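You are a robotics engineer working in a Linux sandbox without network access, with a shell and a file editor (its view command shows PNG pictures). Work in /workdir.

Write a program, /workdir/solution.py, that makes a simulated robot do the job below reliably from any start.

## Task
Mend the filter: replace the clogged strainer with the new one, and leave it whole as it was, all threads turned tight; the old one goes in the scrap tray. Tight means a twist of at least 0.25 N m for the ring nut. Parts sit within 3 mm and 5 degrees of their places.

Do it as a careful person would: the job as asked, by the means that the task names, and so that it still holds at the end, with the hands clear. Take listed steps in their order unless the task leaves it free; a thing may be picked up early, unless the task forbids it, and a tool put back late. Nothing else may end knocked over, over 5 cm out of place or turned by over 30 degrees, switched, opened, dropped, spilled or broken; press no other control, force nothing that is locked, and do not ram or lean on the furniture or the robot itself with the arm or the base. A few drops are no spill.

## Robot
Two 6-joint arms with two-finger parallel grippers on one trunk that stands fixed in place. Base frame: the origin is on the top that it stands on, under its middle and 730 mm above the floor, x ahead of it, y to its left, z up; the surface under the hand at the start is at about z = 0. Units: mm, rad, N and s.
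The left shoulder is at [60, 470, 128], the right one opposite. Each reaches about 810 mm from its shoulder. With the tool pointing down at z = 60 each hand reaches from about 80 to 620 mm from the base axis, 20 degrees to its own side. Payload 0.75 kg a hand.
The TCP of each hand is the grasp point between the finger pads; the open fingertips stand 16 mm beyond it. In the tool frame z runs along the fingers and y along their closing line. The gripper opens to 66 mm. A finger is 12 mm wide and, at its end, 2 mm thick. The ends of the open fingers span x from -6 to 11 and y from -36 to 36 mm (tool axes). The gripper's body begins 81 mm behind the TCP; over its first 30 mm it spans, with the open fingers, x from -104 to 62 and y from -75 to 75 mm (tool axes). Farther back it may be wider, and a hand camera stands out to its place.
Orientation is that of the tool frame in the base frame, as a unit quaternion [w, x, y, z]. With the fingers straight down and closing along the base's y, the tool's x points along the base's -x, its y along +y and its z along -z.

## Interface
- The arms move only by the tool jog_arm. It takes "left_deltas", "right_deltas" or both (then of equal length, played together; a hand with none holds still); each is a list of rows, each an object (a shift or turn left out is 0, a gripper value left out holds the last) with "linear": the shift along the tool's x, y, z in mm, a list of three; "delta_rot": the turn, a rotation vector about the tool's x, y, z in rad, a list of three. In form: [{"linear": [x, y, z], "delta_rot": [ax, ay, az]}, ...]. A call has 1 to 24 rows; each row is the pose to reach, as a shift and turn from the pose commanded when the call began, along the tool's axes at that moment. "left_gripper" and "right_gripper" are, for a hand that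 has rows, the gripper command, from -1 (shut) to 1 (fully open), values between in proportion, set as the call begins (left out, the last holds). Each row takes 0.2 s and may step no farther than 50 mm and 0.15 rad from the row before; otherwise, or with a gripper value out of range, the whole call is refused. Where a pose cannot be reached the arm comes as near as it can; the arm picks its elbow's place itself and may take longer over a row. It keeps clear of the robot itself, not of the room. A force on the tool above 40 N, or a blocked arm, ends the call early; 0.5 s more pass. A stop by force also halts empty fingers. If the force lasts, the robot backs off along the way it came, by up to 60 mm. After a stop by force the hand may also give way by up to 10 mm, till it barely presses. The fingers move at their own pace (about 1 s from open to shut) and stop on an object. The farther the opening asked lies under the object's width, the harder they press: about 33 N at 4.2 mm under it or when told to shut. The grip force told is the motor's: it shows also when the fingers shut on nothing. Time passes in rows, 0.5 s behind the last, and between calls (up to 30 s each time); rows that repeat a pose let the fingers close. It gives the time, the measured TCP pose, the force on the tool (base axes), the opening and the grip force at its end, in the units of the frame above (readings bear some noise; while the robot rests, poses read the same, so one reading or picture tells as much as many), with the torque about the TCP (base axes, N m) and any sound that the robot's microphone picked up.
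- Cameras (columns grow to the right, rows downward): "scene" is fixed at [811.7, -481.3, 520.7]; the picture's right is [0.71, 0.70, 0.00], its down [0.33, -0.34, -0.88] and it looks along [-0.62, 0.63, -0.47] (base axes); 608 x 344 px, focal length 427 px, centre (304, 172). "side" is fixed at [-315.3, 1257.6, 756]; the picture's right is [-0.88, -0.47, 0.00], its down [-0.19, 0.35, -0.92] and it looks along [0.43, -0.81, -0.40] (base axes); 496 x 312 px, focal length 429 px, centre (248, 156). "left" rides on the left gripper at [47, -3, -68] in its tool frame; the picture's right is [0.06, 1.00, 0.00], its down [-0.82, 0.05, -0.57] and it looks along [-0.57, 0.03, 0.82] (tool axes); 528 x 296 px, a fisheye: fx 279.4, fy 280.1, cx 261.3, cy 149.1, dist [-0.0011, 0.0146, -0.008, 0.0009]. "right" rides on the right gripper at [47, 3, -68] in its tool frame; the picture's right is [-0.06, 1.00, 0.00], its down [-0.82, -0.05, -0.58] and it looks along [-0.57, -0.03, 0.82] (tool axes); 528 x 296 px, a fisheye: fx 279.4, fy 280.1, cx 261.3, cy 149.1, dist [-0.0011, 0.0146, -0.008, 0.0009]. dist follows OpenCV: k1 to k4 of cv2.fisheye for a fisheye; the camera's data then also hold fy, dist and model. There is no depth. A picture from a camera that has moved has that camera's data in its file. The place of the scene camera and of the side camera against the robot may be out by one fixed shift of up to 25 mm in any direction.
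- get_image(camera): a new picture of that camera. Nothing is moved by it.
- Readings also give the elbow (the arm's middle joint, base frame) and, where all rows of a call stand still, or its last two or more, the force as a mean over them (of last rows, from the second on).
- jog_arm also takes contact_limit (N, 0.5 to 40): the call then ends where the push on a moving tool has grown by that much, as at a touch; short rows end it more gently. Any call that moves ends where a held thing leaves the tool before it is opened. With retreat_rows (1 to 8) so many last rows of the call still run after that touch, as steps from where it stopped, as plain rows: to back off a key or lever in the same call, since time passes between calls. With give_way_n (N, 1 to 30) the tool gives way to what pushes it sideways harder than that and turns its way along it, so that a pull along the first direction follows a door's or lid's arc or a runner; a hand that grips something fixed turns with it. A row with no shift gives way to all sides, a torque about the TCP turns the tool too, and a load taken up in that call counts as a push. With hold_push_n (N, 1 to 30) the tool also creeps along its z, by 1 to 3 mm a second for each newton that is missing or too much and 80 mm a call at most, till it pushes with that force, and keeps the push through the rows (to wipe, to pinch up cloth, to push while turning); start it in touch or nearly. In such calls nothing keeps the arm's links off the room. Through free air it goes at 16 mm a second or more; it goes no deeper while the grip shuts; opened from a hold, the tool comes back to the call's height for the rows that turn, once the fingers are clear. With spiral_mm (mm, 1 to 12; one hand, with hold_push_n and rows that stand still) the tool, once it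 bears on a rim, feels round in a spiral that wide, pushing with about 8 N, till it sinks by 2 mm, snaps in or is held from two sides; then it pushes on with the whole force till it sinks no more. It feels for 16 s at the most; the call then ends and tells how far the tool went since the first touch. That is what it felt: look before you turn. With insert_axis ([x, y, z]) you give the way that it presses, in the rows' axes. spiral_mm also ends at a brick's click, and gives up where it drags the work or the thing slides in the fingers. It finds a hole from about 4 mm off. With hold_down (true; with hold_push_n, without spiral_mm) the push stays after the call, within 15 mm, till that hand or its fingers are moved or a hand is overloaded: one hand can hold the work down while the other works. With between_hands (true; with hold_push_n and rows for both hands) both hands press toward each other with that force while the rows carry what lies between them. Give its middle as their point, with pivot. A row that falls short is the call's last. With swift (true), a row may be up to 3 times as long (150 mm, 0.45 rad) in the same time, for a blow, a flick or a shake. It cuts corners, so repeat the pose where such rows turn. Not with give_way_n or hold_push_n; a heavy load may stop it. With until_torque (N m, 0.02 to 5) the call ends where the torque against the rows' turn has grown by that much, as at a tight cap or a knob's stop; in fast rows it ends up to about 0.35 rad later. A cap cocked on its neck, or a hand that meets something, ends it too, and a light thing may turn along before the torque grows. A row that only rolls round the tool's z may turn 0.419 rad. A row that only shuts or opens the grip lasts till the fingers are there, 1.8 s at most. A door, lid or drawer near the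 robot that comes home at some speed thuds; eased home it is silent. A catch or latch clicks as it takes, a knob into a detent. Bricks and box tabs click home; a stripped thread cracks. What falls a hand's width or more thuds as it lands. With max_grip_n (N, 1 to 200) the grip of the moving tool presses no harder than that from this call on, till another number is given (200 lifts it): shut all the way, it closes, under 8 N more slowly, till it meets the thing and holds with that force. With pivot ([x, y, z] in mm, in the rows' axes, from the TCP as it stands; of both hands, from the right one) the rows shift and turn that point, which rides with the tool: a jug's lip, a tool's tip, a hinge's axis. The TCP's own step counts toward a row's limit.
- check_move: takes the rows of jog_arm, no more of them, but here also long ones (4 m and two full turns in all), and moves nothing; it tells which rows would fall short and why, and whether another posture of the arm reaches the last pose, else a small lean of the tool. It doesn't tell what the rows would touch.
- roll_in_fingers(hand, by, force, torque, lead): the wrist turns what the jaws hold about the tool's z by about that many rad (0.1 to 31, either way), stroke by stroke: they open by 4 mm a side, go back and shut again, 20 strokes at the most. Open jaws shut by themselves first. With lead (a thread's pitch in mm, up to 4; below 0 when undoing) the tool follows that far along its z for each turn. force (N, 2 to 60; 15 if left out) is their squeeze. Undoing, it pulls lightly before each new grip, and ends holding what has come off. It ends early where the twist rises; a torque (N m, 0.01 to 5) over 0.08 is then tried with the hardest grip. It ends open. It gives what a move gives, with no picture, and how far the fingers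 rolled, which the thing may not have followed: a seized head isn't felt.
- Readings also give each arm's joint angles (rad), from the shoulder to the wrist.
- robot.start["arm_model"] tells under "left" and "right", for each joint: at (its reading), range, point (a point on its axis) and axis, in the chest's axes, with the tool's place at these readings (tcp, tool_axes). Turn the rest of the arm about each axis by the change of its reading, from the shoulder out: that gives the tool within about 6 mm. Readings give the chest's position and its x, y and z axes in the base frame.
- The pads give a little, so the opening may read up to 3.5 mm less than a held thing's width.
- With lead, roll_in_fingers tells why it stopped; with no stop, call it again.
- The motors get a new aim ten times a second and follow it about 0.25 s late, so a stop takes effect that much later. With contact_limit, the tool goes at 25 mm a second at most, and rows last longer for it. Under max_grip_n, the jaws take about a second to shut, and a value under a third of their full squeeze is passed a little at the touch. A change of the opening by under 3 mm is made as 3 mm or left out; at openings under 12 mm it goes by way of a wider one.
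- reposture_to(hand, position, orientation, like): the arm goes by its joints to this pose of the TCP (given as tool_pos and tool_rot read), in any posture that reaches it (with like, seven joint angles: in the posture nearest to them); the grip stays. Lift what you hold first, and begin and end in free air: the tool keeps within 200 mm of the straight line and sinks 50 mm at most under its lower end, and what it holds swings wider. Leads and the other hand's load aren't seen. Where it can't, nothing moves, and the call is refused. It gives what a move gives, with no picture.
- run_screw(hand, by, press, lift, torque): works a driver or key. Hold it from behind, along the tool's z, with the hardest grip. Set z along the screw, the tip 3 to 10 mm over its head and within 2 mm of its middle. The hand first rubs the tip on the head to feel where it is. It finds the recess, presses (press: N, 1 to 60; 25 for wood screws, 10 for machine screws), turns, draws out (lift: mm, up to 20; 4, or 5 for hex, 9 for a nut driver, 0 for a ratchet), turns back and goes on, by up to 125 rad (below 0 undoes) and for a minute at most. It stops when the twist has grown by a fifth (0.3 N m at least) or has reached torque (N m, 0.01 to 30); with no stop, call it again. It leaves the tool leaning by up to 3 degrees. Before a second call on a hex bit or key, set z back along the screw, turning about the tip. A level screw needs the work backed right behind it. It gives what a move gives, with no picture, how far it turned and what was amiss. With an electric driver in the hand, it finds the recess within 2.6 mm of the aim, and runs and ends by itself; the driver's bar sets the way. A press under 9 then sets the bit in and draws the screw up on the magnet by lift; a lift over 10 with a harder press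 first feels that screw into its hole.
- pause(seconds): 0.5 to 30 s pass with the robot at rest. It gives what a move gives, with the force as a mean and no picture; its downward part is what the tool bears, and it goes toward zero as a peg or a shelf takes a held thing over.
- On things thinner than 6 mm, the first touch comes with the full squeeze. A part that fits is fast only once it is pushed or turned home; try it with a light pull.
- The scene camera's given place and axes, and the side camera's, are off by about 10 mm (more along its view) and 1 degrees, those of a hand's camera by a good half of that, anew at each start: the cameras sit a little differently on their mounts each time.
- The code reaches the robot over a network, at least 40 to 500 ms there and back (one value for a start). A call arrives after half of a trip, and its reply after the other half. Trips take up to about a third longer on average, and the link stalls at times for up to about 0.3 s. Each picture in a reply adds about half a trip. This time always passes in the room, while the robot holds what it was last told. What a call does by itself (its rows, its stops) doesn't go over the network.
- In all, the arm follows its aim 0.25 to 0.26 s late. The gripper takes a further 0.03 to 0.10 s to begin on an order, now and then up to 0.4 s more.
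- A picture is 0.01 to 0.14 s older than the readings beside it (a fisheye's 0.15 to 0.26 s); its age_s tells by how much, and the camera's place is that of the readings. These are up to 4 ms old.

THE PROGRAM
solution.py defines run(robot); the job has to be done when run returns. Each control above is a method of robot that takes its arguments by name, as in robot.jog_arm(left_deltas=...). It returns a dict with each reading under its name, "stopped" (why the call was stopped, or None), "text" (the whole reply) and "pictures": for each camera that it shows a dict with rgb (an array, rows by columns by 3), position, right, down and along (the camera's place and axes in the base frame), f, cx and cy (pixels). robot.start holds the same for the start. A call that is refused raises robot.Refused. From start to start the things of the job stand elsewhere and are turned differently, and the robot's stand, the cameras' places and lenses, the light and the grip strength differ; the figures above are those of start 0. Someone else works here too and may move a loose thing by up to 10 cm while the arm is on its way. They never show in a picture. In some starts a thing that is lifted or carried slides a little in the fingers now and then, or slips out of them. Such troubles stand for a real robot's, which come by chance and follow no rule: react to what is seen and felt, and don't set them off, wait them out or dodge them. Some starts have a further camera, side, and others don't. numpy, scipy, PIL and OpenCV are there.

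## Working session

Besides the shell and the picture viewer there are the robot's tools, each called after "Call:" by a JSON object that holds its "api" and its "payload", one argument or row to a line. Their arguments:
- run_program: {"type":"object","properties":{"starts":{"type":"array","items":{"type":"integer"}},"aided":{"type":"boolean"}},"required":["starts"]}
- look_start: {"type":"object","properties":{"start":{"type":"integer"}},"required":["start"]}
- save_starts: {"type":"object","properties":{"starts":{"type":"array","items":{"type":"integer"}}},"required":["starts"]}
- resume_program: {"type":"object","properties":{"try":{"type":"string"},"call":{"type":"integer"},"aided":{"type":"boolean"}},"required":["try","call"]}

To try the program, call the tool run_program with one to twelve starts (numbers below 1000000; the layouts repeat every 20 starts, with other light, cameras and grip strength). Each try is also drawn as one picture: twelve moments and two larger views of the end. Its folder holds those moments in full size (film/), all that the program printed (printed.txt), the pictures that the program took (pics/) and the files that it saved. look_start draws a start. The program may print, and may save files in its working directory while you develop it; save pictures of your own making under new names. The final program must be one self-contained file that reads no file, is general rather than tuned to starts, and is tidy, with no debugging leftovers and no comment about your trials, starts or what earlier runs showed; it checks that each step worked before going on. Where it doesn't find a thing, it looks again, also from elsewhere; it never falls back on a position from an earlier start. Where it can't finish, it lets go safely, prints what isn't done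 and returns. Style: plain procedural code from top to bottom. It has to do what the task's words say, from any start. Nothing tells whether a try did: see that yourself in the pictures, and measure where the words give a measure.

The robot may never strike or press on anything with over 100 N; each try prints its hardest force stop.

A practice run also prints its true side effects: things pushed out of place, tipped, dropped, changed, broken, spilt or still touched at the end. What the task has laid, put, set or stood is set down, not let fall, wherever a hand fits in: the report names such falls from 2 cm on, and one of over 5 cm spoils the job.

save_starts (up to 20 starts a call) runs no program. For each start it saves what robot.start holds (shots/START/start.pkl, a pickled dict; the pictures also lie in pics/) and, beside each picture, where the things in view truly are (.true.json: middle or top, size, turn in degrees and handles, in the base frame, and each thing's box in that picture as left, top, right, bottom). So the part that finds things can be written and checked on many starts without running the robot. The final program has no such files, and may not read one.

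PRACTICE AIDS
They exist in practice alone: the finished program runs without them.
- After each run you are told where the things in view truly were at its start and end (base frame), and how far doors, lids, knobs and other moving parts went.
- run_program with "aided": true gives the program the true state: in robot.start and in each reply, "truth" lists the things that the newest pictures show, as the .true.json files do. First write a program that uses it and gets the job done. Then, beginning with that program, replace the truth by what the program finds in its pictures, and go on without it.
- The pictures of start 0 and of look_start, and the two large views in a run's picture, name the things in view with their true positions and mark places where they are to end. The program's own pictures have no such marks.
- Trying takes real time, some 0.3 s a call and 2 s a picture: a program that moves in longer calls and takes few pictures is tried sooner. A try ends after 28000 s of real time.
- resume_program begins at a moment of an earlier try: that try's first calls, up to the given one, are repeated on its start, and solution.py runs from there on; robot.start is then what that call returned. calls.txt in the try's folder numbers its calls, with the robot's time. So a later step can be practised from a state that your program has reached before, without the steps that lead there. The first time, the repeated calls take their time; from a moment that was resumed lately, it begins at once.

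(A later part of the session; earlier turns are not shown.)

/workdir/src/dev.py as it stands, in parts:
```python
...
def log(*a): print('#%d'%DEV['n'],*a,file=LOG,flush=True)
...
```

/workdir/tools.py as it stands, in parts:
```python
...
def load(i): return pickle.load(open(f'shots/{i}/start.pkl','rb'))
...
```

Call:
{"api": "run_program", "payload": {
  "starts": [67,68,69,70,71,72,73,76,77,79,64],
  "aided": true
}}

```text
start 67: the program ran to its end; ended at 310 s after 193 calls; force stops 1, the hardest at 53 N; side effects: none; picture: runs/022_start67/film.png
truly, at the start (base frame, mm): strainer middle [397.0, 154.0, 40.0], turned 137.0 degrees; swirl cap middle [375.0, 20.0, 132.0], turned -90.0 degrees; filter bowl middle [375.0, 20.0, 109.0], turned -90.0 degrees; ring nut middle [375.0, 20.0, 67.0], turned -90.0 degrees; clogged strainer middle [375.0, 20.0, 101.0], turned -90.0 degrees; scrap tray top [415.0, -195.0, 16.0], turned -90.0 degrees; scrap tray middle [415.0, -195.0, 26.0], turned -90.0 degrees; filter head middle [375.0, 20.0, 49.0], turned -90.0 degrees; water filter job board middle [355.0, 20.0, 10.0], turned -90.0 degrees; leaflet middle [637.0, 20.0, 133.0], turned -90.0 degrees
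truly, at the end (base frame, mm): strainer middle [397.0, 152.0, 40.0], turned 137.0 degrees; swirl cap middle [233.0, 261.0, 24.0], turned -88.0 degrees; filter bowl middle [236.0, 136.0, 54.0], turned 39.0 degrees; ring nut middle [236.0, 137.0, 23.0], turned 100.0 degrees; clogged strainer middle [374.0, 19.0, 101.0], turned -90.0 degrees; scrap tray top [414.0, -197.0, 16.0], turned -90.0 degrees; scrap tray middle [414.0, -197.0, 26.0], turned -90.0 degrees; filter head middle [374.0, 18.0, 49.0], turned -90.0 degrees
Stopped: the left hand was stopped: stopped in row 1 (left hand): the force on the tool passed its limit at 53 N (the readings are from after the stop); the commanded pose is now the measured one.  Not done: put the clogged strainer in the scrap tray and refit the filter with the new one; tighten the ring nut
2 carries; #122 slid bowl [ 1.3 -2.1  1.0]

start 68: the program ran to its end; ended at 564 s after 473 calls; force stops 0; side effects: none; picture: runs/022_start68/film.png
truly, at the start (base frame, mm): strainer middle [324.0, 172.0, 40.0], turned -21.0 degrees; swirl cap middle [375.0, 20.0, 132.0], turned -90.0 degrees; filter bowl middle [375.0, 20.0, 109.0], turned -90.0 degrees; ring nut middle [375.0, 20.0, 67.0], turned -90.0 degrees; clogged strainer middle [375.0, 20.0, 101.0], turned -90.0 degrees; scrap tray top [415.0, -195.0, 16.0], turned -90.0 degrees; filter head middle [375.0, 20.0, 49.0], turned -90.0 degrees; scrap tray middle [415.0, -195.0, 26.0], turned -90.0 degrees; water filter job board middle [355.0, 20.0, 10.0], turned -90.0 degrees; leaflet middle [640.0, -1.0, 133.0], turned -91.0 degrees
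truly, at the end (base frame, mm): strainer middle [376.0, 19.0, 101.0], turned -37.0 degrees; swirl cap middle [375.0, 18.0, 132.0], turned -86.0 degrees; filter bowl middle [376.0, 19.0, 109.0], turned -106.0 degrees; ring nut middle [376.0, 19.0, 67.0], turned 65.0 degrees; clogged strainer middle [417.0, -194.0, 44.0], turned -109.0 degrees; scrap tray top [415.0, -195.0, 16.0], turned -90.0 degrees; scrap tray middle [415.0, -195.0, 26.0], turned -90.0 degrees; filter head middle [376.0, 19.0, 49.0], turned -90.0 degrees
6 carries; #226 slid new [ 1.6 -1.6  1.3]; #464 tight True 0.69 M0.63 in 23.31

start 69: the program ran to its end; ended at 630 s after 448 calls; force stops 0; side effects: none; picture: runs/022_start69/film.png
truly, at the start (base frame, mm): strainer middle [307.0, 85.0, 40.0], turned -106.0 degrees; swirl cap middle [275.0, -30.0, 132.0], turned -90.0 degrees; filter bowl middle [275.0, -30.0, 109.0], turned -90.0 degrees; ring nut middle [275.0, -30.0, 67.0], turned -90.0 degrees; clogged strainer middle [275.0, -30.0, 101.0], turned -90.0 degrees; scrap tray top [315.0, -245.0, 16.0], turned -90.0 degrees; scrap tray middle [315.0, -245.0, 26.0], turned -90.0 degrees; filter head middle [275.0, -30.0, 49.0], turned -90.0 degrees; leaflet middle [537.0, -30.0, 133.0], turned -90.0 degrees; water filter job board middle [255.0, -30.0, 10.0], turned -90.0 degrees
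truly, at the end (base frame, mm): strainer middle [276.0, -29.0, 101.0], turned -115.0 degrees; swirl cap middle [276.0, -28.0, 132.0], turned -88.0 degrees; filter bowl middle [276.0, -29.0, 109.0], turned -89.0 degrees; ring nut middle [275.0, -29.0, 67.0], turned -112.0 degrees; clogged strainer middle [317.0, -244.0, 44.0], turned -116.0 degrees; scrap tray top [315.0, -244.0, 16.0], turned -90.0 degrees; scrap tray middle [315.0, -244.0, 26.0], turned -90.0 degrees; filter head middle [275.0, -29.0, 49.0], turned -90.0 degrees; water filter job board middle [255.0, -29.0, 10.0], turned -90.0 degrees
6 carries; #439 tight True 0.61 M0.59 in 20.10

start 70: the program ran to its end; ended at 708 s after 549 calls; force stops 0; side effects: none; picture: runs/022_start70/film.png
truly, at the start (base frame, mm): strainer middle [198.0, 169.0, 40.0], turned -135.0 degrees; swirl cap middle [275.0, 20.0, 132.0], turned -90.0 degrees; filter bowl middle [275.0, 20.0, 109.0], turned -90.0 degrees; ring nut middle [275.0, 20.0, 67.0], turned -90.0 degrees; clogged strainer middle [275.0, 20.0, 101.0], turned -90.0 degrees; scrap tray top [315.0, -195.0, 16.0], turned -90.0 degrees; scrap tray middle [315.0, -195.0, 26.0], turned -90.0 degrees; filter head middle [275.0, 20.0, 49.0], turned -90.0 degrees; leaflet middle [537.0, 20.0, 133.0], turned -90.0 degrees; water filter job board middle [255.0, 20.0, 10.0], turned -90.0 degrees
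truly, at the end (base frame, mm): strainer middle [276.0, 20.0, 101.0], turned -136.0 degrees; swirl cap middle [276.0, 19.0, 132.0], turned -91.0 degrees; filter bowl middle [275.0, 21.0, 109.0], turned 4.0 degrees; ring nut middle [275.0, 20.0, 67.0], turned -3.0 degrees; clogged strainer middle [317.0, -194.0, 44.0], turned -111.0 degrees; scrap tray top [315.0, -195.0, 16.0], turned -90.0 degrees; scrap tray middle [315.0, -195.0, 26.0], turned -90.0 degrees; filter head middle [275.0, 20.0, 49.0], turned -90.0 degrees; water filter job board middle [255.0, 20.0, 10.0], turned -90.0 degrees
6 carries; #540 tight True 0.68 M0.65 in 30.29

start 71: the program ran to its end; ended at 737 s after 561 calls; force stops 0; side effects: none; picture: runs/022_start71/film.png
truly, at the start (base frame, mm): strainer middle [465.0, -91.0, 40.0], turned -34.0 degrees; swirl cap middle [375.0, -80.0, 132.0], turned -90.0 degrees; filter bowl middle [375.0, -80.0, 109.0], turned -90.0 degrees; ring nut middle [375.0, -80.0, 67.0], turned -90.0 degrees; clogged strainer middle [375.0, -80.0, 101.0], turned -90.0 degrees; scrap tray top [415.0, -295.0, 16.0], turned -90.0 degrees; scrap tray middle [415.0, -295.0, 26.0], turned -90.0 degrees; filter head middle [375.0, -80.0, 49.0], turned -90.0 degrees; water filter job board middle [355.0, -80.0, 10.0], turned -90.0 degrees; leaflet middle [637.0, -80.0, 133.0], turned -90.0 degrees
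truly, at the end (base frame, mm): strainer middle [375.0, -79.0, 101.0], turned -27.0 degrees; swirl cap middle [375.0, -79.0, 132.0], turned -92.0 degrees; filter bowl middle [374.0, -80.0, 109.0], turned 150.0 degrees; ring nut middle [375.0, -79.0, 67.0], turned 1.0 degrees; clogged strainer middle [416.0, -295.0, 44.0], turned -112.0 degrees; scrap tray top [415.0, -295.0, 16.0], turned -90.0 degrees; scrap tray middle [415.0, -295.0, 26.0], turned -90.0 degrees; filter head middle [375.0, -79.0, 49.0], turned -90.0 degrees; water filter job board middle [355.0, -80.0, 10.0], turned -90.0 degrees
6 carries; #554 tight True 0.62 M0.60 in 31.06

start 72: the program ran to its end; ended at 583 s after 441 calls; force stops 0; side effects: none; picture: runs/022_start72/film.png
truly, at the start (base frame, mm): strainer middle [409.0, 159.0, 40.0], turned 155.0 degrees; swirl cap middle [325.0, 70.0, 132.0], turned -90.0 degrees; filter bowl middle [325.0, 70.0, 109.0], turned -90.0 degrees; ring nut middle [325.0, 70.0, 67.0], turned -90.0 degrees; clogged strainer middle [325.0, 70.0, 101.0], turned -90.0 degrees; scrap tray top [365.0, -145.0, 16.0], turned -90.0 degrees; scrap tray middle [365.0, -145.0, 26.0], turned -90.0 degrees; filter head middle [325.0, 70.0, 49.0], turned -90.0 degrees; water filter job board middle [305.0, 70.0, 10.0], turned -90.0 degrees; leaflet middle [587.0, 70.0, 133.0], turned -90.0 degrees
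truly, at the end (base frame, mm): strainer middle [325.0, 69.0, 101.0], turned 140.0 degrees; swirl cap middle [325.0, 69.0, 132.0], turned -91.0 degrees; filter bowl middle [325.0, 70.0, 109.0], turned -91.0 degrees; ring nut middle [325.0, 70.0, 67.0], turned -94.0 degrees; clogged strainer middle [366.0, -144.0, 44.0], turned -91.0 degrees; scrap tray top [365.0, -145.0, 16.0], turned -90.0 degrees; scrap tray middle [365.0, -145.0, 26.0], turned -90.0 degrees; filter head middle [325.0, 70.0, 49.0], turned -90.0 degrees; water filter job board middle [305.0, 70.0, 10.0], turned -90.0 degrees
6 carries; #432 tight True 0.64 M0.56 in 19.76

start 73: the program ran to its end; ended at 761 s after 493 calls; force stops 0; side effects: none; picture: runs/022_start73/film.png
truly, at the start (base frame, mm): strainer middle [338.0, 242.0, 40.0], turned -152.0 degrees; swirl cap middle [275.0, 20.0, 132.0], turned -90.0 degrees; filter bowl middle [275.0, 20.0, 109.0], turned -90.0 degrees; ring nut middle [275.0, 20.0, 67.0], turned -90.0 degrees; clogged strainer middle [275.0, 20.0, 101.0], turned -90.0 degrees; scrap tray top [315.0, -195.0, 16.0], turned -90.0 degrees; scrap tray middle [315.0, -195.0, 26.0], turned -90.0 degrees; filter head middle [275.0, 20.0, 49.0], turned -90.0 degrees; leaflet middle [537.0, 20.0, 133.0], turned -90.0 degrees; water filter job board middle [255.0, 20.0, 10.0], turned -90.0 degrees
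truly, at the end (base frame, mm): strainer middle [275.0, 19.0, 101.0], turned -176.0 degrees; swirl cap middle [275.0, 18.0, 132.0], turned -90.0 degrees; filter bowl middle [275.0, 20.0, 109.0], turned -81.0 degrees; ring nut middle [275.0, 19.0, 67.0], turned -35.0 degrees; clogged strainer middle [316.0, -195.0, 44.0], turned -111.0 degrees; scrap tray top [315.0, -195.0, 16.0], turned -90.0 degrees; scrap tray middle [315.0, -195.0, 26.0], turned -90.0 degrees; filter head middle [275.0, 19.0, 49.0], turned -90.0 degrees; water filter job board middle [255.0, 20.0, 10.0], turned -90.0 degrees
6 carries; #484 tight True 0.67 M0.54 in 25.25

start 76: the program ran to its end; ended at 615 s after 417 calls; force stops 0; side effects: none; picture: runs/022_start76/film.png
truly, at the start (base frame, mm): strainer middle [339.0, 51.0, 40.0], turned -77.0 degrees; swirl cap middle [325.0, -80.0, 132.0], turned -90.0 degrees; filter bowl middle [325.0, -80.0, 109.0], turned -90.0 degrees; ring nut middle [325.0, -80.0, 67.0], turned -90.0 degrees; clogged strainer middle [325.0, -80.0, 101.0], turned -90.0 degrees; scrap tray top [365.0, -295.0, 16.0], turned -90.0 degrees; scrap tray middle [365.0, -295.0, 26.0], turned -90.0 degrees; filter head middle [325.0, -80.0, 49.0], turned -90.0 degrees; water filter job board middle [305.0, -80.0, 10.0], turned -90.0 degrees; leaflet middle [587.0, -67.0, 133.0], turned -90.0 degrees
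truly, at the end (base frame, mm): strainer middle [326.0, -79.0, 101.0], turned -87.0 degrees; swirl cap middle [326.0, -78.0, 132.0], turned -95.0 degrees; filter bowl middle [325.0, -80.0, 109.0], turned -85.0 degrees; ring nut middle [326.0, -79.0, 67.0], turned -81.0 degrees; clogged strainer middle [371.0, -294.0, 44.0], turned -80.0 degrees; scrap tray top [365.0, -295.0, 16.0], turned -90.0 degrees; scrap tray middle [365.0, -295.0, 26.0], turned -90.0 degrees; filter head middle [326.0, -79.0, 49.0], turned -90.0 degrees; water filter job board middle [305.0, -80.0, 10.0], turned -90.0 degrees
6 carries; #410 tight True 0.74 M0.67 in 19.93

start 77: the program ran to its end; ended at 676 s after 477 calls; force stops 0; side effects: none; picture: runs/022_start77/film.png
truly, at the start (base frame, mm): strainer middle [362.0, 46.0, 40.0], turned -165.0 degrees; swirl cap middle [275.0, 20.0, 132.0], turned -90.0 degrees; filter bowl middle [275.0, 20.0, 109.0], turned -90.0 degrees; ring nut middle [275.0, 20.0, 67.0], turned -90.0 degrees; clogged strainer middle [275.0, 20.0, 101.0], turned -90.0 degrees; scrap tray top [315.0, -195.0, 16.0], turned -90.0 degrees; scrap tray middle [315.0, -195.0, 26.0], turned -90.0 degrees; filter head middle [275.0, 20.0, 49.0], turned -90.0 degrees; water filter job board middle [255.0, 20.0, 10.0], turned -90.0 degrees; leaflet middle [541.0, 25.0, 133.0], turned -90.0 degrees
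truly, at the end (base frame, mm): strainer middle [276.0, 19.0, 101.0], turned -172.0 degrees; swirl cap middle [276.0, 18.0, 132.0], turned -94.0 degrees; filter bowl middle [275.0, 20.0, 109.0], turned -150.0 degrees; ring nut middle [275.0, 19.0, 67.0], turned -40.0 degrees; clogged strainer middle [315.0, -195.0, 44.0], turned -111.0 degrees; scrap tray top [315.0, -195.0, 16.0], turned -90.0 degrees; scrap tray middle [315.0, -195.0, 26.0], turned -90.0 degrees; filter head middle [275.0, 19.0, 49.0], turned -90.0 degrees; water filter job board middle [255.0, 20.0, 10.0], turned -90.0 degrees
6 carries; #468 tight True 0.72 M0.67 in 25.00

start 79: the program ran to its end; ended at 552 s after 438 calls; force stops 0; side effects: none; picture: runs/022_start79/film.png
truly, at the start (base frame, mm): strainer middle [324.0, 131.0, 40.0], turned -177.0 degrees; swirl cap middle [375.0, -30.0, 132.0], turned -90.0 degrees; filter bowl middle [375.0, -30.0, 109.0], turned -90.0 degrees; ring nut middle [375.0, -30.0, 67.0], turned -90.0 degrees; clogged strainer middle [375.0, -30.0, 101.0], turned -90.0 degrees; scrap tray top [415.0, -245.0, 16.0], turned -90.0 degrees; filter head middle [375.0, -30.0, 49.0], turned -90.0 degrees; scrap tray middle [415.0, -245.0, 26.0], turned -90.0 degrees; water filter job board middle [355.0, -30.0, 10.0], turned -90.0 degrees; leaflet middle [639.0, -36.0, 133.0], turned -90.0 degrees
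truly, at the end (base frame, mm): strainer middle [376.0, -29.0, 101.0], turned 178.0 degrees; swirl cap middle [376.0, -28.0, 132.0], turned -92.0 degrees; filter bowl middle [376.0, -28.0, 109.0], turned -82.0 degrees; ring nut middle [376.0, -29.0, 67.0], turned -75.0 degrees; clogged strainer middle [417.0, -245.0, 44.0], turned -110.0 degrees; scrap tray top [415.0, -245.0, 16.0], turned -90.0 degrees; scrap tray middle [415.0, -245.0, 26.0], turned -90.0 degrees; filter head middle [376.0, -29.0, 49.0], turned -90.0 degrees; water filter job board middle [355.0, -30.0, 10.0], turned -90.0 degrees
6 carries; #429 tight True 0.65 M0.61 in 19.80

start 64: the program ran to its end; ended at 857 s after 521 calls; force stops 0; side effects: none; picture: runs/022_start64/film.png
truly, at the start (base frame, mm): strainer middle [230.0, 219.0, 40.0], turned -7.0 degrees; swirl cap middle [275.0, 20.0, 132.0], turned -90.0 degrees; filter bowl middle [275.0, 20.0, 109.0], turned -90.0 degrees; ring nut middle [275.0, 20.0, 67.0], turned -90.0 degrees; clogged strainer middle [275.0, 20.0, 101.0], turned -90.0 degrees; scrap tray top [315.0, -195.0, 16.0], turned -90.0 degrees; scrap tray middle [315.0, -195.0, 26.0], turned -90.0 degrees; filter head middle [275.0, 20.0, 49.0], turned -90.0 degrees; leaflet middle [537.0, 20.0, 133.0], turned -90.0 degrees; water filter job board middle [255.0, 20.0, 10.0], turned -90.0 degrees
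truly, at the end (base frame, mm): strainer middle [276.0, 19.0, 101.0], turned -17.0 degrees; swirl cap middle [276.0, 19.0, 132.0], turned -106.0 degrees; filter bowl middle [275.0, 19.0, 109.0], turned -107.0 degrees; ring nut middle [275.0, 19.0, 67.0], turned -29.0 degrees; clogged strainer middle [316.0, -194.0, 44.0], turned -111.0 degrees; scrap tray top [315.0, -195.0, 16.0], turned -90.0 degrees; scrap tray middle [315.0, -195.0, 26.0], turned -90.0 degrees; filter head middle [275.0, 19.0, 49.0], turned -90.0 degrees; water filter job board middle [255.0, 20.0, 10.0], turned -90.0 degrees
6 carries; #512 tight True 0.62 M0.46 in 25.21
```

```bash
cd /workdir/runs/022_start67; tail -n 42 log.txt | cut -c1-220; tail -n 14 calls.txt | cut -c1-200
```

```text
    height = creep(arm, goal, -10, 10)
  File "solution.py", line 983, in creep
    follow(arm, [joints_for(arm, raised(line, height + way * step))], free=False, still=0)
    ~~~~~~^^^^^^^^^^^^^^^^^^^^^^^^^^^^^^^^^^^^^^^^^^^^^^^^^^^^^^^^^^^^^^^^^^^^^^^^^^^^^^^^
  File "solution.py", line 1357, in follow
    try: _follow(arm,path,*a,**k)
         ~~~~~~~^^^^^^^^^^^^^^^^^
  File "solution.py", line 617, in follow
    raise Trouble(f"the {arm['name']} hand was stopped: {stopped}")
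<run_path>.Trouble: the left hand was stopped: stopped in row 1 (left hand): the force on the tool passed its limit at 53 N (the readings are from after the stop); the commanded pose is now the measured one

#177 jog_arm >> ['stops so far: 1, the hardest at 53 N'] None
#177   mv l 4 at [-145.0  246.4   72.3] miss [-5.8  7.4 -0.2] 3.2 w 14.6 Fz -6.9 cap[-147.0  246.0   43.0] y-80 t3
#178 look 23 l True at [-145.0  246.5   72.1] corr [-0.0  0.0 -0.2] [-0.0  0.0  0.0]
#178 hold cap prior [-147.0  248.7   39.8] [ 2.2 -2.3] seen (array([-147.4,  249.2,   42.1]), array([ 2.6, -2.8])) cap[-147.0  246.0   43.0] y-80 t3
#179 jog_arm >> ['stops so far: 1, the hardest at 53 N'] None
#179   mv l 2 at [-138.4  237.8   59.2] miss [ 0.5 -0.9  1.1] 4.3 w 14.6 Fz 5.8 cap[-139.0  237.0   30.0] y-84 t1
#180 jog_arm >> ['stops so far: 1, the hardest at 53 N'] None
#180   mv l 1 at [-139.2  239.4   53.7] miss [ 0.1  0.6 -0.3] 0.3 w 14.6 Fz 4.8 cap[-140.0  239.0   25.0] y-84 t1
#181 jog_arm >> ['stops so far: 1, the hardest at 53 N'] None
#181   mv l 1 at [-140.0  237.5   50.8] miss [-1.1 -1.3  0.0] 0.5 w 14.6 Fz -2.0 cap[-141.0  236.0   22.0] y-80 t1
#182 jog_arm >> ['stops so far: 1, the hardest at 53 N'] None
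#182   mv l 1 at [-139.9  238.0   48.4] miss [-1.0 -0.7  0.7] 0.8 w 14.6 Fz 5.7 cap[-141.0  237.0   19.0] y-79 t1
#183 jog_arm >> ['stops so far: 1, the hardest at 53 N'] None
#183   mv l 1 at [-138.2  238.8   44.8] miss [ 0.8  0.0 -0.6] 2.6 w 14.6 Fz 6.2 cap[-139.0  238.0   16.0] y-83 t1
#184 jog_arm >> ['stops so far: 1, the hardest at 53 N'] None
#184   mv l 1 at [-140.6  237.4   42.2] miss [-1.7 -1.3  0.5] 0.6 w 14.6 Fz 4.2 cap[-142.0  236.0   13.0] y-80 t1
#185 jog_arm >> ['stops so far: 1, the hardest at 53 N'] None
#185   mv l 1 at [-139.9  236.5   41.1] miss [-0.9 -2.2  1.9] 2.0 w 14.6 Fz 12.4 cap[-141.0  235.0   12.0] y-82 t1
#186 jog_arm >> ['stops so far: 1, the hardest at 53 N'] None
#186   mv l 1 at [-139.0  236.3   41.1] miss [-0.1 -2.4  3.1] 0.6 w 14.6 Fz 24.0 cap[-140.0  235.0   12.0] y-80 t1
#186 put cap -1.0430946395405485 cap[-140.0  235.0   12.0] y-80 t1
#187 jog_arm >> ['stops so far: 1, the hardest at 53 N'] None
#188 jog_arm >> ['stops so far: 1, the hardest at 53 N'] None
#189 jog_arm >> ['stops so far: 1, the hardest at 53 N'] None
#189   mv l 2 at [-146.4  246.4   67.8] miss [-4.4  4.1 -2.0] 1.5 w 49.6 Fz -8.1 
#190 jog_arm >> ['stops so far: 1, the hardest at 53 N'] None
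#190   mv l 2 at [-153.5  256.6   88.4] miss [-0.1  0.9  1.3] 0.7 w 49.6 Fz -2.0 
#191 jog_arm >> ['stops so far: 1, the hardest at 53 N'] None
#192 jog_arm >> ['stops so far: 1, the hardest at 53 N'] None
#193 jog_arm >> ['stops so far: 1, the hardest at 53 N'] None
#193   mv l 14 at [-143.8  360.0  254.6] miss [-2.7  1.7 -1.7] 1.2 w 65.5 Fz -7.1 
180 291.4 s jog_arm
181 292.4 s jog_arm
182 293.4 s jog_arm
183 294.5 s jog_arm
184 295.6 s jog_arm
185 296.6 s jog_arm
186 297.6 s jog_arm
187 298.6 s jog_arm
188 300.4 s jog_arm
189 302.1 s jog_arm
190 303.7 s jog_arm
191 304.7 s jog_arm
192 306.5 s jog_arm
193 310.3 s jog_arm
```

```bash
cd /workdir/runs; for s in 70 71; do echo $s; grep -n "STEP 3" 022_start$s/log.txt; awk '/STEP 3/{f=1} f' 022_start$s/log.txt | head -52 | cut -c1-210 | sed -e 's/lag \[[^]]*\]//'| grep -v look; done
```

```text
70
371:#336 STEP 3
#336 STEP 3
#337   mv l 9 at [-30.6  64.7 125.3] miss [-0.8  1.4  3.3] 1.0 w 65.5 Fz 4.6 
#339   mv l 5 at [  0.5  -0.6 116.9] miss [ 0.5 -0.6 -1.1] 0.3 w 65.5 Fz -2.7 
#341   mv l 1 at [ -0.3   1.7 101.7] miss [-0.3  1.7  0.5] 0.3 w 65.5 Fz 3.9 
#342   mv l 1 at [ 0.6  0.1 99.6] miss [ 0.6  0.1 -1.6] 0.2 w 65.5 Fz 0.0 
#343   mv l 1 at [ 1.3 -0.6 97.2] miss [ 1.3 -0.6  0.6] 0.3 w 65.5 Fz 3.5 
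#344   mv l 1 at [ 0.8 -0.4 95.1] miss [ 0.8 -0.4  0.9] 0.2 w 65.5 Fz 2.6 
#345   mv l 1 at [ 0.4  0.5 92.1] miss [0.4 0.5 0.0] 0.1 w 65.5 Fz 5.1 
#346   mv l 1 at [ 0.5  0.3 89.4] miss [0.5 0.3 0.3] 0.2 w 65.5 Fz 2.7 
#348   mv l 1 at [ 0.6  0.3 86.0] miss [ 0.6  0.3 -4.2] 0.5 w 65.5 Fz -2.8 
#349   mv l 1 at [ 0.2  0.3 89.5] miss [ 0.0  0.7 -2.1] 0.4 w 65.5 Fz -2.4 
#351   mv l 1 at [ 0.9  0.3 91.4] miss [ 0.0 -0.0  2.7] 0.3 w 55.9 Fz 0.0 
#352 in 0.87 q5 -1.74  M 0.02 at [ 1.7 -1.3 92.6] w 55.9 bowl[ 1.0 -2.0 66.6] y-98 t0 glass[ 0.0 -1.0 67.0] y-94 t0
#353 in 1.74 q5 -0.87  M 0.05 at [ 1.9 -2.1 93.0] w 55.9 bowl[ 1.0 -2.0 66.6] y-147 t0 glass[ 0.0 -1.0 67.0] y-116 t0
#354 in 2.61 q5 0.00  M 0.07 at [ 1.5 -2.4 93.1] w 55.9 bowl[ 1.0 -2.0 66.6] y163 t1 glass[ 1.0 -1.0 67.0] y-167 t0
#355 in 3.48 q5 0.88  M -0.03 at [ 0.8 -1.8 92.9] w 55.9 bowl[ 1.0 -2.0 66.6] y113 t1 glass[ 1.0 -1.0 67.0] y165 t0
#356 in 4.35 q5 1.74  M 0.03 at [ 0.7 -1.8 93.0] w 55.9 bowl[ 1.0 -2.0 66.6] y63 t1 glass[ 0.0 -1.0 67.0] y125 t0
#357 in 5.22 q5 2.61  M 0.05 at [ 0.7 -1.8 92.8] w 55.9 bowl[ 1.0 -2.0 66.6] y13 t1 glass[ 0.0 -1.0 67.0] y73 t0
#361   mv l 1 at [ 2.0 -1.7 95.0] miss [ 2.0 -1.8  6.4] 1.1 w 65.9 Fz 2.1 
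#362   mv l 1 at [-0.2  0.9 89.9] miss [0.1 0.9 2.3] 0.2 w 65.9 Fz 3.9 
#364   mv l 1 at [ 0.6  1.4 89.9] miss [ 0.0 -0.0  2.6] 0.3 w 57.0 Fz 0.0 
#365 in 6.09 q5 -1.73  M 0.02 at [ 1.3 -0.4 92.7] w 57.0 bowl[ 0.0 -1.0 66.6] y-52 t1 glass[ 0.0  0.0 67.0] y66 t0
#366 in 6.96 q5 -0.86  M 0.03 at [ 1.7 -0.7 93.2] w 57.0 bowl[ 0.0 -1.0 66.6] y-101 t1 glass[ 0.0 -1.0 67.0] y65 t0
#367 in 7.83 q5 0.01  M 0.02 at [ 1.7 -0.7 93.0] w 57.0 bowl[ 1.0  0.0 66.6] y-151 t1 glass[ 0.0  0.0 67.0] y64 t0
#368 in 8.70 q5 0.88  M -0.03 at [ 0.7 -1.1 92.6] w 57.0 bowl[ 1.0  0.0 66.6] y159 t1 glass[ 1.0  0.0 67.0] y52 t0
#369 in 9.57 q5 1.75  M 0.03 at [-0.3 -1.2 92.4] w 57.0 bowl[ 1.0 -1.0 66.6] y109 t1 glass[ 1.0 -1.0 67.0] y36 t0
#370 in 10.44 q5 2.61  M 0.07 at [-1.0 -0.9 92.2] w 57.0 bowl[ 0.0 -2.0 65.6] y59 t1 glass[ 0.0 -1.0 67.0] y6 t0
#374   mv l 1 at [ 0.3 -1.0 92.9] miss [ 0.2 -0.9  5.9] 0.9 w 65.9 Fz 3.3 
#375   mv l 1 at [-0.4  0.7 85.6] miss [-0.2  0.7 -0.3] 0.2 w 65.9 Fz 0.0 
#377   mv l 1 at [ 0.3  1.4 84.7] miss [ 0.0 -0.0  2.5] 0.2 w 57.0 Fz 3.5 
#378 in 11.31 q5 -1.73  M 0.03 at [ 1.8  0.2 84.5] w 57.0 bowl[ 0.0 -1.0 62.6] y1 t0 glass[-1.0  0.0 67.0] y4 t0
#379 in 12.18 q5 -0.86  M 0.06 at [ 2.1 -1.0 84.0] w 57.0 bowl[ 0.0 -1.0 62.6] y-49 t0 glass[-1.0  0.0 67.0] y4 t0
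#380 in 13.05 q5 0.01  M 0.01 at [ 0.8 -2.1 83.3] w 57.0 bowl[ 0.0  0.0 62.6] y-99 t0 glass[-1.0  0.0 67.0] y4 t0
#381 in 13.18 q5 0.14  M 0.04 at [ 0.7 -2.2 83.2] w 57.0 bowl[ 0.0  0.0 62.6] y-107 t0 glass[-1.0  0.0 67.0] y4 t0
#382 in 13.31 q5 0.27  M 0.08 at [ 0.6 -2.2 83.2] w 57.0 bowl[ 0.0  0.0 62.6] y-114 t0 glass[ 0.0  0.0 67.0] y4 t0
#383 in 13.44 q5 0.40  M 0.02 at [ 0.5 -2.2 83.2] w 57.0 bowl[ 0.0  0.0 62.6] y-121 t0 glass[ 0.0  0.0 67.0] y4 t0
#384 in 13.57 q5 0.53  M 0.05 at [ 0.4 -2.2 83.2] w 57.0 bowl[ 0.0  0.0 62.6] y-129 t0 glass[ 0.0  0.0 67.0] y4 t0
#385 in 13.70 q5 0.66  M 0.04 at [ 0.3 -2.2 83.2] w 57.0 bowl[ 0.0  0.0 62.6] y-136 t1 glass[ 0.0  0.0 67.0] y4 t1
#386 in 13.83 q5 0.79  M 0.05 at [ 0.3 -2.4 83.3] w 57.0 bowl[ 0.0  0.0 62.6] y-144 t1 glass[ 0.0  0.0 67.0] y4 t1
#387 in 13.96 q5 0.92  M 0.07 at [ 0.3 -2.3 83.3] w 57.0 bowl[ 0.0  0.0 62.6] y-151 t1 glass[ 0.0  0.0 68.0] y4 t1
#388 in 14.09 q5 1.04  M 0.05 at [-0.8 -2.0 82.3] w 57.0 bowl[ 0.0  0.0 62.6] y-159 t0 glass[-1.0  0.0 67.0] y4 t0
#389 in 14.22 q5 1.18  M 0.04 at [-0.9 -1.9 82.2] w 57.0 bowl[ 0.0 -1.0 62.6] y-166 t0 glass[ 0.0  0.0 67.0] y4 t0
#390 in 14.35 q5 1.31  M 0.05 at [-1.1 -1.9 82.1] w 57.0 bowl[ 0.0 -1.0 61.6] y-174 t0 glass[ 0.0  0.0 67.0] y4 t0
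#391 in 14.48 q5 1.44  M 0.06 at [-1.1 -1.7 82.1] w 57.0 bowl[ 0.0 -1.0 61.6] y179 t0 glass[ 0.0  0.0 67.0] y4 t0
#392 in 14.61 q5 1.57  M 0.06 at [-1.2 -1.5 82.0] w 57.0 bowl[ 0.0 -1.0 61.6] y171 t0 glass[ 0.0  0.0 67.0] y4 t0
#393 in 14.74 q5 1.70  M 0.10 at [-1.2 -1.0 82.0] w 57.0 bowl[ 0.0 -1.0 61.6] y164 t0 glass[ 0.0  0.0 67.0] y4 t0
#394 in 14.87 q5 1.83  M 0.09 at [-1.2 -0.8 82.0] w 57.0 bowl[ 0.0 -1.0 61.6] y157 t0 glass[ 0.0  0.0 67.0] y4 t0
#395 in 15.00 q5 1.95  M 0.09 at [-1.2 -0.6 82.0] w 57.0 bowl[ 0.0 -1.0 61.6] y149 t0 glass[ 0.0  0.0 67.0] y4 t0
#396 in 15.13 q5 2.09  M 0.12 at [-1.2 -0.5 82.0] w 57.0 bowl[ 0.0 -1.0 61.6] y141 t0 glass[ 0.0  0.0 67.0] y4 t0
#397 in 15.26 q5 2.22  M 0.11 at [-1.1 -0.3 81.9] w 57.0 bowl[ 0.0 -1.0 61.6] y134 t0 glass[ 0.0  0.0 67.0] y4 t0
71
372:#340 STEP 3
#340 STEP 3
#341   mv r 9 at [-41.6 -53.8 124.7] miss [2.0 1.0 2.7] 0.6 w 65.8 Fz 3.1 
#343   mv r 5 at [ -2.2  -1.6 118.1] miss [-2.2 -1.6  0.1] 0.4 w 65.8 Fz -3.1 
#344   mv r 1 at [  0.1   1.0 118.3] miss [0.1 1.0 0.3] 0.6 w 65.8 Fz -2.9 
#346   mv r 2 at [ -0.2  -2.8 102.4] miss [-0.2 -2.8  0.4] 0.3 w 65.8 Fz 4.3 
#347   mv r 1 at [  0.3  -1.4 101.3] miss [ 0.3 -1.4 -0.6] 0.3 w 65.8 Fz -1.3 
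#348   mv r 1 at [  2.3   1.3 102.2] miss [ 2.3  1.3 -0.3] 0.1 w 65.8 Fz -2.3 
#349   mv r 1 at [-0.5  0.2 98.5] miss [-0.3  0.0 -3.5] 0.3 w 65.8 Fz 1.6 
#350   mv r 1 at [-0.3  0.7 97.8] miss [-0.3  0.7  2.3] 0.2 w 65.8 Fz 2.0 
#351   mv r 1 at [-0.1  1.1 94.8] miss [-0.1  1.1 -0.0] 0.1 w 65.8 Fz 2.6 
#352   mv r 1 at [-0.8  0.0 90.9] miss [-0.8  0.0 -0.9] 0.2 w 65.8 Fz 2.4 
#354   mv r 1 at [ 0.9  3.5 95.1] miss [0.8 3.5 4.0] 0.9 w 65.8 Fz -3.3 
#355   mv r 1 at [-0.8 -0.8 84.9] miss [-0.8 -0.8 -5.3] 0.4 w 65.8 Fz 4.0 
#356   mv r 1 at [-0.5 -0.5 84.1] miss [-0.4 -0.6 -6.1] 0.8 w 65.8 Fz -5.3 
#357   mv r 1 at [-0.4 -0.4 88.9] miss [-0.3 -0.3 -2.2] 0.4 w 65.8 Fz -6.1 
#359   mv r 1 at [-0.8 -0.1 89.4] miss [0.0 0.0 2.6] 0.4 w 57.2 Fz -0.3 
#360 in 0.87 q5 -1.74  M 0.00 at [-0.7  0.5 90.9] w 57.2 bowl[ 0.0  0.0 65.6] y-91 t0 glass[ 0.0  0.0 67.0] y-87 t0
#361 in 1.74 q5 -0.87  M -0.02 at [-0.0  0.7 92.3] w 57.2 bowl[ 0.0  0.0 66.6] y-141 t0 glass[ 0.0  0.0 67.0] y-87 t0
#362 in 2.61 q5 0.00  M 0.01 at [-0.0  1.2 93.4] w 57.2 bowl[-1.0  0.0 67.6] y169 t1 glass[ 0.0  0.0 67.0] y-87 t0
#363 in 3.48 q5 0.88  M -0.05 at [ 0.4  1.2 93.3] w 57.2 bowl[-1.0  1.0 67.6] y119 t0 glass[ 0.0  0.0 67.0] y-87 t0
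#364 in 4.35 q5 1.75  M 0.04 at [ 0.9  0.8 93.3] w 57.2 bowl[ 0.0  2.0 67.6] y69 t0 glass[ 0.0  1.0 67.0] y-91 t0
#365 in 5.22 q5 2.62  M -0.01 at [ 1.3  0.5 91.4] w 57.2 bowl[ 1.0  1.0 65.6] y19 t0 glass[ 1.0  1.0 67.0] y-124 t0
#369   mv r 1 at [-0.7  0.0 90.1] miss [-0.6  0.0  1.5] 0.6 w 66.0 Fz 1.6 
#371   mv r 1 at [-0.4  0.2 90.5] miss [0.2 0.2 2.7] 0.4 w 57.2 Fz -1.4 
#372 in 6.09 q5 -1.74  M 0.08 at [ 0.3  0.7 92.9] w 57.2 bowl[ 2.0  0.0 65.6] y-58 t0 glass[ 1.0  0.0 67.0] y-132 t0
#373 in 6.96 q5 -0.87  M 0.03 at [ 1.0  0.5 93.3] w 57.2 bowl[ 1.0 -1.0 66.6] y-108 t0 glass[ 1.0  0.0 67.0] y-132 t0
#374 in 7.83 q5 0.01  M 0.01 at [ 0.9  1.0 94.3] w 57.2 bowl[ 0.0  0.0 67.6] y-158 t0 glass[ 1.0  0.0 67.0] y-132 t0
#375 in 8.70 q5 0.87  M -0.02 at [ 1.7  1.7 95.3] w 57.2 bowl[ 1.0  1.0 68.6] y153 t0 glass[ 0.0  1.0 67.0] y-134 t0
#376 in 9.57 q5 1.74  M 0.03 at [ 2.9  0.3 94.8] w 57.2 bowl[ 2.0  1.0 67.6] y103 t0 glass[ 1.0  1.0 67.0] y-159 t0
#377 in 10.44 q5 2.61  M 0.00 at [ 1.6 -0.1 93.9] w 57.2 bowl[ 2.0  1.0 67.6] y53 t0 glass[ 1.0  1.0 67.0] y151 t0
#381   mv r 1 at [ 2.0 -0.2 94.5] miss [ 2.2 -0.0  7.6] 1.0 w 66.0 Fz 3.4 
#382   mv r 1 at [-1.0  0.7 87.0] miss [-0.7  0.5  0.1] 0.2 w 66.0 Fz 4.7 
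#383   mv r 1 at [-0.9 -0.1 85.4] miss [-0.8 -0.1 -1.6] 0.2 w 66.0 Fz 1.4 
#385   mv r 1 at [-0.9 -0.1 85.0] miss [0.0 0.0 2.5] 0.1 w 57.2 Fz 2.1 
#386 in 11.31 q5 -1.74  M 0.06 at [-0.6  1.7 84.2] w 57.1 bowl[ 1.0  0.0 62.6] y4 t0 glass[ 0.0  0.0 67.0] y151 t0
#387 in 12.18 q5 -0.88  M 0.10 at [ 0.2  2.4 83.9] w 57.1 bowl[ 1.0  0.0 62.6] y-46 t0 glass[ 0.0  0.0 67.0] y151 t0
#388 in 13.05 q5 -0.00  M 0.05 at [ 1.7  1.9 83.2] w 56.9 bowl[ 0.0  0.0 62.6] y-96 t0 glass[ 0.0  0.0 67.0] y151 t0
#389 in 13.18 q5 0.13  M 0.00 at [ 1.8  1.7 83.1] w 56.9 bowl[ 0.0  0.0 62.6] y-104 t0 glass[ 0.0  0.0 67.0] y151 t0
#390 in 13.31 q5 0.26  M 0.10 at [ 2.0  1.5 82.9] w 56.9 bowl[ 0.0  0.0 62.6] y-111 t0 glass[ 0.0  0.0 67.0] y151 t0
#391 in 13.44 q5 0.39  M 0.07 at [ 2.0  1.3 82.9] w 56.9 bowl[ 0.0  0.0 62.6] y-119 t0 glass[ 0.0  0.0 67.0] y151 t0
#392 in 13.57 q5 0.51  M 0.06 at [ 2.1  1.1 82.8] w 56.9 bowl[ 0.0  0.0 62.6] y-126 t0 glass[ 0.0  0.0 67.0] y151 t0
#393 in 13.70 q5 0.64  M 0.08 at [ 2.2  0.9 82.7] w 56.9 bowl[ 0.0  0.0 62.6] y-133 t0 glass[ 0.0  0.0 67.0] y151 t0
#394 in 13.83 q5 0.78  M 0.08 at [ 2.1  0.5 82.4] w 56.9 bowl[ 0.0  0.0 62.6] y-141 t0 glass[ 0.0  0.0 67.0] y151 t0
#395 in 13.96 q5 0.91  M 0.08 at [ 2.1  0.3 82.3] w 56.9 bowl[ 0.0  0.0 62.6] y-148 t0 glass[ 0.0  0.0 67.0] y151 t0
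#396 in 14.09 q5 1.04  M 0.06 at [ 2.1  0.1 82.1] w 56.9 bowl[ 0.0  0.0 62.6] y-156 t0 glass[ 0.0  0.0 67.0] y151 t0
#397 in 14.22 q5 1.17  M 0.03 at [ 2.2 -0.1 82.0] w 56.9 bowl[ 0.0  0.0 62.6] y-163 t0 glass[ 0.0  0.0 67.0] y151 t0
#398 in 14.35 q5 1.30  M 0.08 at [ 2.1 -0.3 81.9] w 56.9 bowl[ 0.0  0.0 61.6] y-171 t0 glass[ 0.0  0.0 67.0] y151 t0
#399 in 14.48 q5 1.42  M 0.04 at [ 2.1 -0.4 81.8] w 57.1 bowl[ 0.0  0.0 61.6] y-178 t0 glass[ 0.0  0.0 67.0] y151 t0
#400 in 14.61 q5 1.55  M 0.03 at [ 2.0 -0.6 81.7] w 57.1 bowl[ 0.0  0.0 61.6] y175 t0 glass[ 0.0  0.0 67.0] y151 t0
#401 in 14.74 q5 1.69  M 0.05 at [ 1.8 -0.7 81.8] w 57.1 bowl[ 0.0  0.0 61.6] y167 t0 glass[ 0.0  0.0 67.0] y151 t0
```

```bash
cd /workdir/runs/022_start67; grep -n -E "^#1(6[2-9]|7[0-7]) " log.txt | grep -v "stops so far" | cut -c1-200; cd /workdir; cat > t26.py <<'E'
import pickle,sys,numpy as np
np.set_printoptions(suppress=True,linewidth=200,precision=1,floatmode='fixed')
L=pickle.load(open('runs/%s/log.pkl'%sys.argv[1],'rb')); a,b=map(int,sys.argv[2:4])
for m in L['moves']:
    if a<=m['n']<=b: print(m['n'],'q',np.round(m['q'],2).tolist(),'want',(m['path'][-1]-m['q0'])*1e3,'got',(m['q']-m['q0'])*1e3,'lag0',(m['c0']-m['q0'])*1e3,'lag',(m['c']-m['q'])*1e3,'F',m['F'])
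E
python3 t26.py 022_start67 166 186 | cut -c1-300
```

```text
166:#162   mv l 1 at [  1.1   0.6 165.4] miss [-0.4  0.6  1.8] 1.0 w 14.6 Fz -7.3 cap[ -1.0  -1.0 133.0] y-88 t0
167:#163   mv l 1 at [  0.8   0.8 167.9] miss [-0.7  0.8 -0.5] 0.7 w 14.6 Fz -3.4 cap[ -1.0   0.0 135.0] y-87 t0
168:#164   mv l 1 at [  0.7   0.3 173.9] miss [-0.8  0.2  2.9] 0.3 w 14.6 Fz -6.6 cap[ -1.0  -1.0 141.0] y-87 t0
169:#165   mv l 1 at [  1.4   0.6 180.4] miss [-0.1  0.6 -0.1] 0.1 w 14.6 Fz -6.9 cap[  0.0  -1.0 148.0] y-87 t0
170:#166 look 21 l True at [  1.4   0.8 180.5] corr [-0.0  0.1  0.1] [-0.0  0.0 -0.0]
171:#166 hold cap prior [  1.2   0.8 148.2] [-1.4  2.3] seen (array([  0.8,   1.3, 148.2]), array([-0.9,  1.6])) cap[  0.0  -1.0 148.0] y-87 t0
172:#168   mv l 27 at [-147.8  220.5   69.2] miss [ -9.0 -18.2  -3.1] 1.1 w 14.6 Fz 5.8 cap[-149.0  219.0   37.0] y-82 t1
173:#169 look 22 l True at [-148.1  220.7   68.8] corr [-0.3  0.2 -0.4] [-0.0  0.0  0.0]
174:#169 hold cap prior [-149.1  221.6   36.5] [-0.4  0.7] seen (array([-149.1,  221.7,   36.3]), array([ 0.4, -0.1])) cap[-149.0  219.0   37.0] y-82 t1
175:#170   mv l 2 at [-139.9  237.7   56.6] miss [-0.7 -1.4 -3.9] 0.3 w 14.6 Fz -2.1 cap[-141.0  236.0   25.0] y-81 t0
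176:#171   mv l 1 at [-138.5  238.3   48.4] miss [ 0.7 -0.8 -5.3] 0.5 w 14.6 Fz 5.5 cap[-139.0  237.0   17.0] y-81 t1
177:#172   mv l 1 at [-136.7  237.5   45.4] miss [ 2.5 -1.6  0.1] 2.2 w 14.6 Fz 5.5 cap[-137.0  236.0   14.0] y-79 t0
178:#173   mv l 1 at [-137.0  237.2   43.0] miss [ 2.2 -1.8  0.6] 0.7 w 14.6 Fz 24.5 cap[-138.0  236.0   12.0] y-80 t0
179:#174   mv l 1 at [-136.4  236.6   41.1] miss [ 2.8 -2.4  1.2] 0.5 w 14.6 Fz 31.5 cap[-138.0  235.0   12.0] y-80 t0
182:#176   mv l 1 at [-138.8  246.1   41.4] miss [0.4 7.0 3.3] 5.0 w 14.6 Fz -2.0 cap[-140.0  246.0   12.0] y-85 t3
183:#176 Traceback (most recent call last):
214:#177   mv l 4 at [-145.0  246.4   72.3] miss [-5.8  7.4 -0.2] 3.2 w 14.6 Fz -6.9 cap[-147.0  246.0   43.0] y-80 t3
168 q [-0.92, 0.03, 2.13, -0.03, 0.87, -0.07] want [  86.6 -810.9 1521.9    5.0 -679.5  -12.8] got [  18.1 -784.3 1508.9   12.6 -706.4  -73.2] lag0 [-47.6   1.1 -31.4 -13.6  50.1  56.4] lag [ 26.0 -25.5  -9.3 -27.5  69.3 149.5] F [1.5, -0.6, 5.8]
170 q [-0.85, 0.03, 2.18, -0.04, 0.82, -0.01] want [ 68.7 -12.5  47.4  -6.9 -40.6  60.3] got [ 65.9  -1.3  51.8 -11.5 -56.1  57.4] lag0 [ 26.0 -25.5  -9.3 -27.5  69.3 149.5] lag [ 28.8 -36.7 -13.8 -22.9  68.7 152.5] F [4.3, -3.9, -2.1]
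171 q [-0.85, 0.06, 2.18, -0.03, 0.79, -0.01] want [  2.8   5.3   7.1   4.6 -12.5   2.9] got [  2.3  25.7   6.9   5.8 -25.4   7.5] lag0 [ 28.8 -36.7 -13.8 -22.9  68.7 152.5] lag [ 29.4 -19.4 -13.6 -18.2  72.4 147.9] F [1.0, -1.4, 5.5]
172 q [-0.85, 0.06, 2.19, -0.03, 0.76, -0.05] want [  0.6   0.4  13.4  -1.1 -21.1  -4.6] got [  1.5   4.7   9.7   3.5 -30.2 -45.3] lag0 [ 29.4 -19.4 -13.6 -18.2  72.4 147.9] lag [ 28.4 -23.6  -9.9 -25.7  68.5 151.2] F [1.6, -0.8, 5.5]
173 q [-0.85, 0.07, 2.2, -0.04, 0.75, -0.02] want [-0.9  3.4  8.2 -4.6 -3.0 40.7] got [ 2.5  8.0  1.4 -8.3 -6.2 36.3] lag0 [ 28.4 -23.6  -9.9 -25.7  68.5 151.2] lag [ 21.4  -3.5  -3.2 -22.0  62.5 155.6] F [-3.5, 6.4, 24.5]
174 q [-0.85, 0.08, 2.2, -0.03, 0.74, -0.01] want [-3.4  1.9 10.4  3.7 -7.0  4.4] got [ -1.9   5.8   2.1   4.3 -10.7   4.4] lag0 [ 21.4  -3.5  -3.2 -22.0  62.5 155.6] lag [ 19.9  -2.9   5.1 -17.6  63.1 155.7] F [-2.9, 4.5, 31.5]
176 q [-0.82, 0.08, 2.19, -0.05, 0.8, 0.11] want [-1.5  1.0 11.0 -0.6 -4.0  0.1] got [ 25.8  -1.4  -5.8 -20.1  55.8 119.2] lag0 [ 19.9  -2.9   5.1 -17.6  63.1 155.7] lag [  1.1  -4.8 -11.1  -0.7   1.8  -3.6] F [-3.4, 4.0, -2.0]
177 q [-0.85, -0.0, 2.14, -0.04, 0.94, -0.02] want [ -27.6  -81.1  -40.3   19.6   80.7 -120.2] got [ -25.4  -78.2  -48.0   18.6  141.2 -125.8] lag0 [  1.1  -4.8 -11.1  -0.7   1.8  -3.6] lag [ -1.1 -15.8 -15.0   0.3   2.8   2.0] F [1.9, -1.0, -6.9]
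179 q [-0.85, 0.02, 2.18, -0.04, 0.81, 0.07] want [  -2.4   24.3   39.4    1.4 -130.7    5.4] got [  -0.9   25.1   34.2   -2.9 -126.4   84.2] lag0 [ -1.1 -15.8 -15.0   0.3   2.8   2.0] lag [-2.5 -2.7 -0.8  4.6 -1.4 -7.7] F [0.3, -1.4, 5.8]
180 q [-0.85, 0.04, 2.18, -0.03, 0.82, 0.06] want [ 0.0 18.4  0.0  0.0  0.0  0.0] got [-1.3 19.6 -0.1  5.7  1.7 -5.7] lag0 [-2.5 -2.7 -0.8  4.6 -1.4 -7.7] lag [-1.2 -3.8 -0.7 -1.1 -3.1 -2.0] F [-1.1, 0.8, 4.8]
181 q [-0.85, 0.04, 2.19, -0.05, 0.78, -0.01] want [ -0.1  -2.1  17.7  -1.4 -36.7 -73.1] got [ -0.1  -0.8  16.1 -13.7 -35.4 -66.6] lag0 [-1.2 -3.8 -0.7 -1.1 -3.1 -2.0] lag [ -1.2 -19.1   0.9  -1.8  -4.5  -8.6] F [6.4, -5.9, -2.0]
182 q [-0.85, 0.04, 2.2, -0.04, 0.77, -0.02] want [  0.0   6.3   6.3  12.4 -13.6  -6.6] got [  0.3   2.8   7.6   2.8 -14.2 -12.0] lag0 [ -1.2 -19.1   0.9  -1.8  -4.5  -8.6] lag [-1.4 -0.4 -0.3  7.8 -3.8 -3.2] F [1.3, -1.2, 5.7]
183 q [-0.85, 0.06, 2.2, -0.03, 0.75, 0.03] want [-0.2  9.5  2.4  9.6 -9.1  5.4] got [  0.7  12.1   2.5  12.2 -12.8  50.2] lag0 [-1.4 -0.4 -0.3  7.8 -3.8 -3.2] lag [-2.3 -3.0 -0.4  5.2 -0.2 -5.3] F [1.0, 0.0, 6.2]
184 q [-0.85, 0.06, 2.21, -0.04, 0.75, -0.02] want [ -0.9   7.0   5.5  -2.5 -11.5 -44.9] got [ -5.2   6.7   3.4  -9.8  -6.9 -53.0] lag0 [-2.3 -3.0 -0.4  5.2 -0.2 -5.3] lag [ 1.9 -2.8  1.6 -6.9 -4.8  2.8] F [1.3, -0.7, 4.2]
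185 q [-0.85, 0.07, 2.21, -0.05, 0.73, 0.03] want [  4.3   7.1   5.8   7.3 -15.2   8.1] got [  2.4   2.5   3.6  -5.5 -14.0  49.7] lag0 [ 1.9 -2.8  1.6 -6.9 -4.8  2.8] lag [ 4.8  1.8  3.9  6.0 -6.0 -2.1] F [-1.9, 0.2, 12.4]
186 q [-0.85, 0.07, 2.21, -0.04, 0.73, -0.02] want [  1.9   7.7   4.0  12.8  -6.0 -41.6] got [ -2.3   0.2   0.1   9.2  -3.8 -45.6] lag0 [ 4.8  1.8  3.9  6.0 -6.0 -2.1] lag [ 9.0  9.4  7.8  9.5 -8.1  1.9] F [-3.2, 0.2, 24.0]
```

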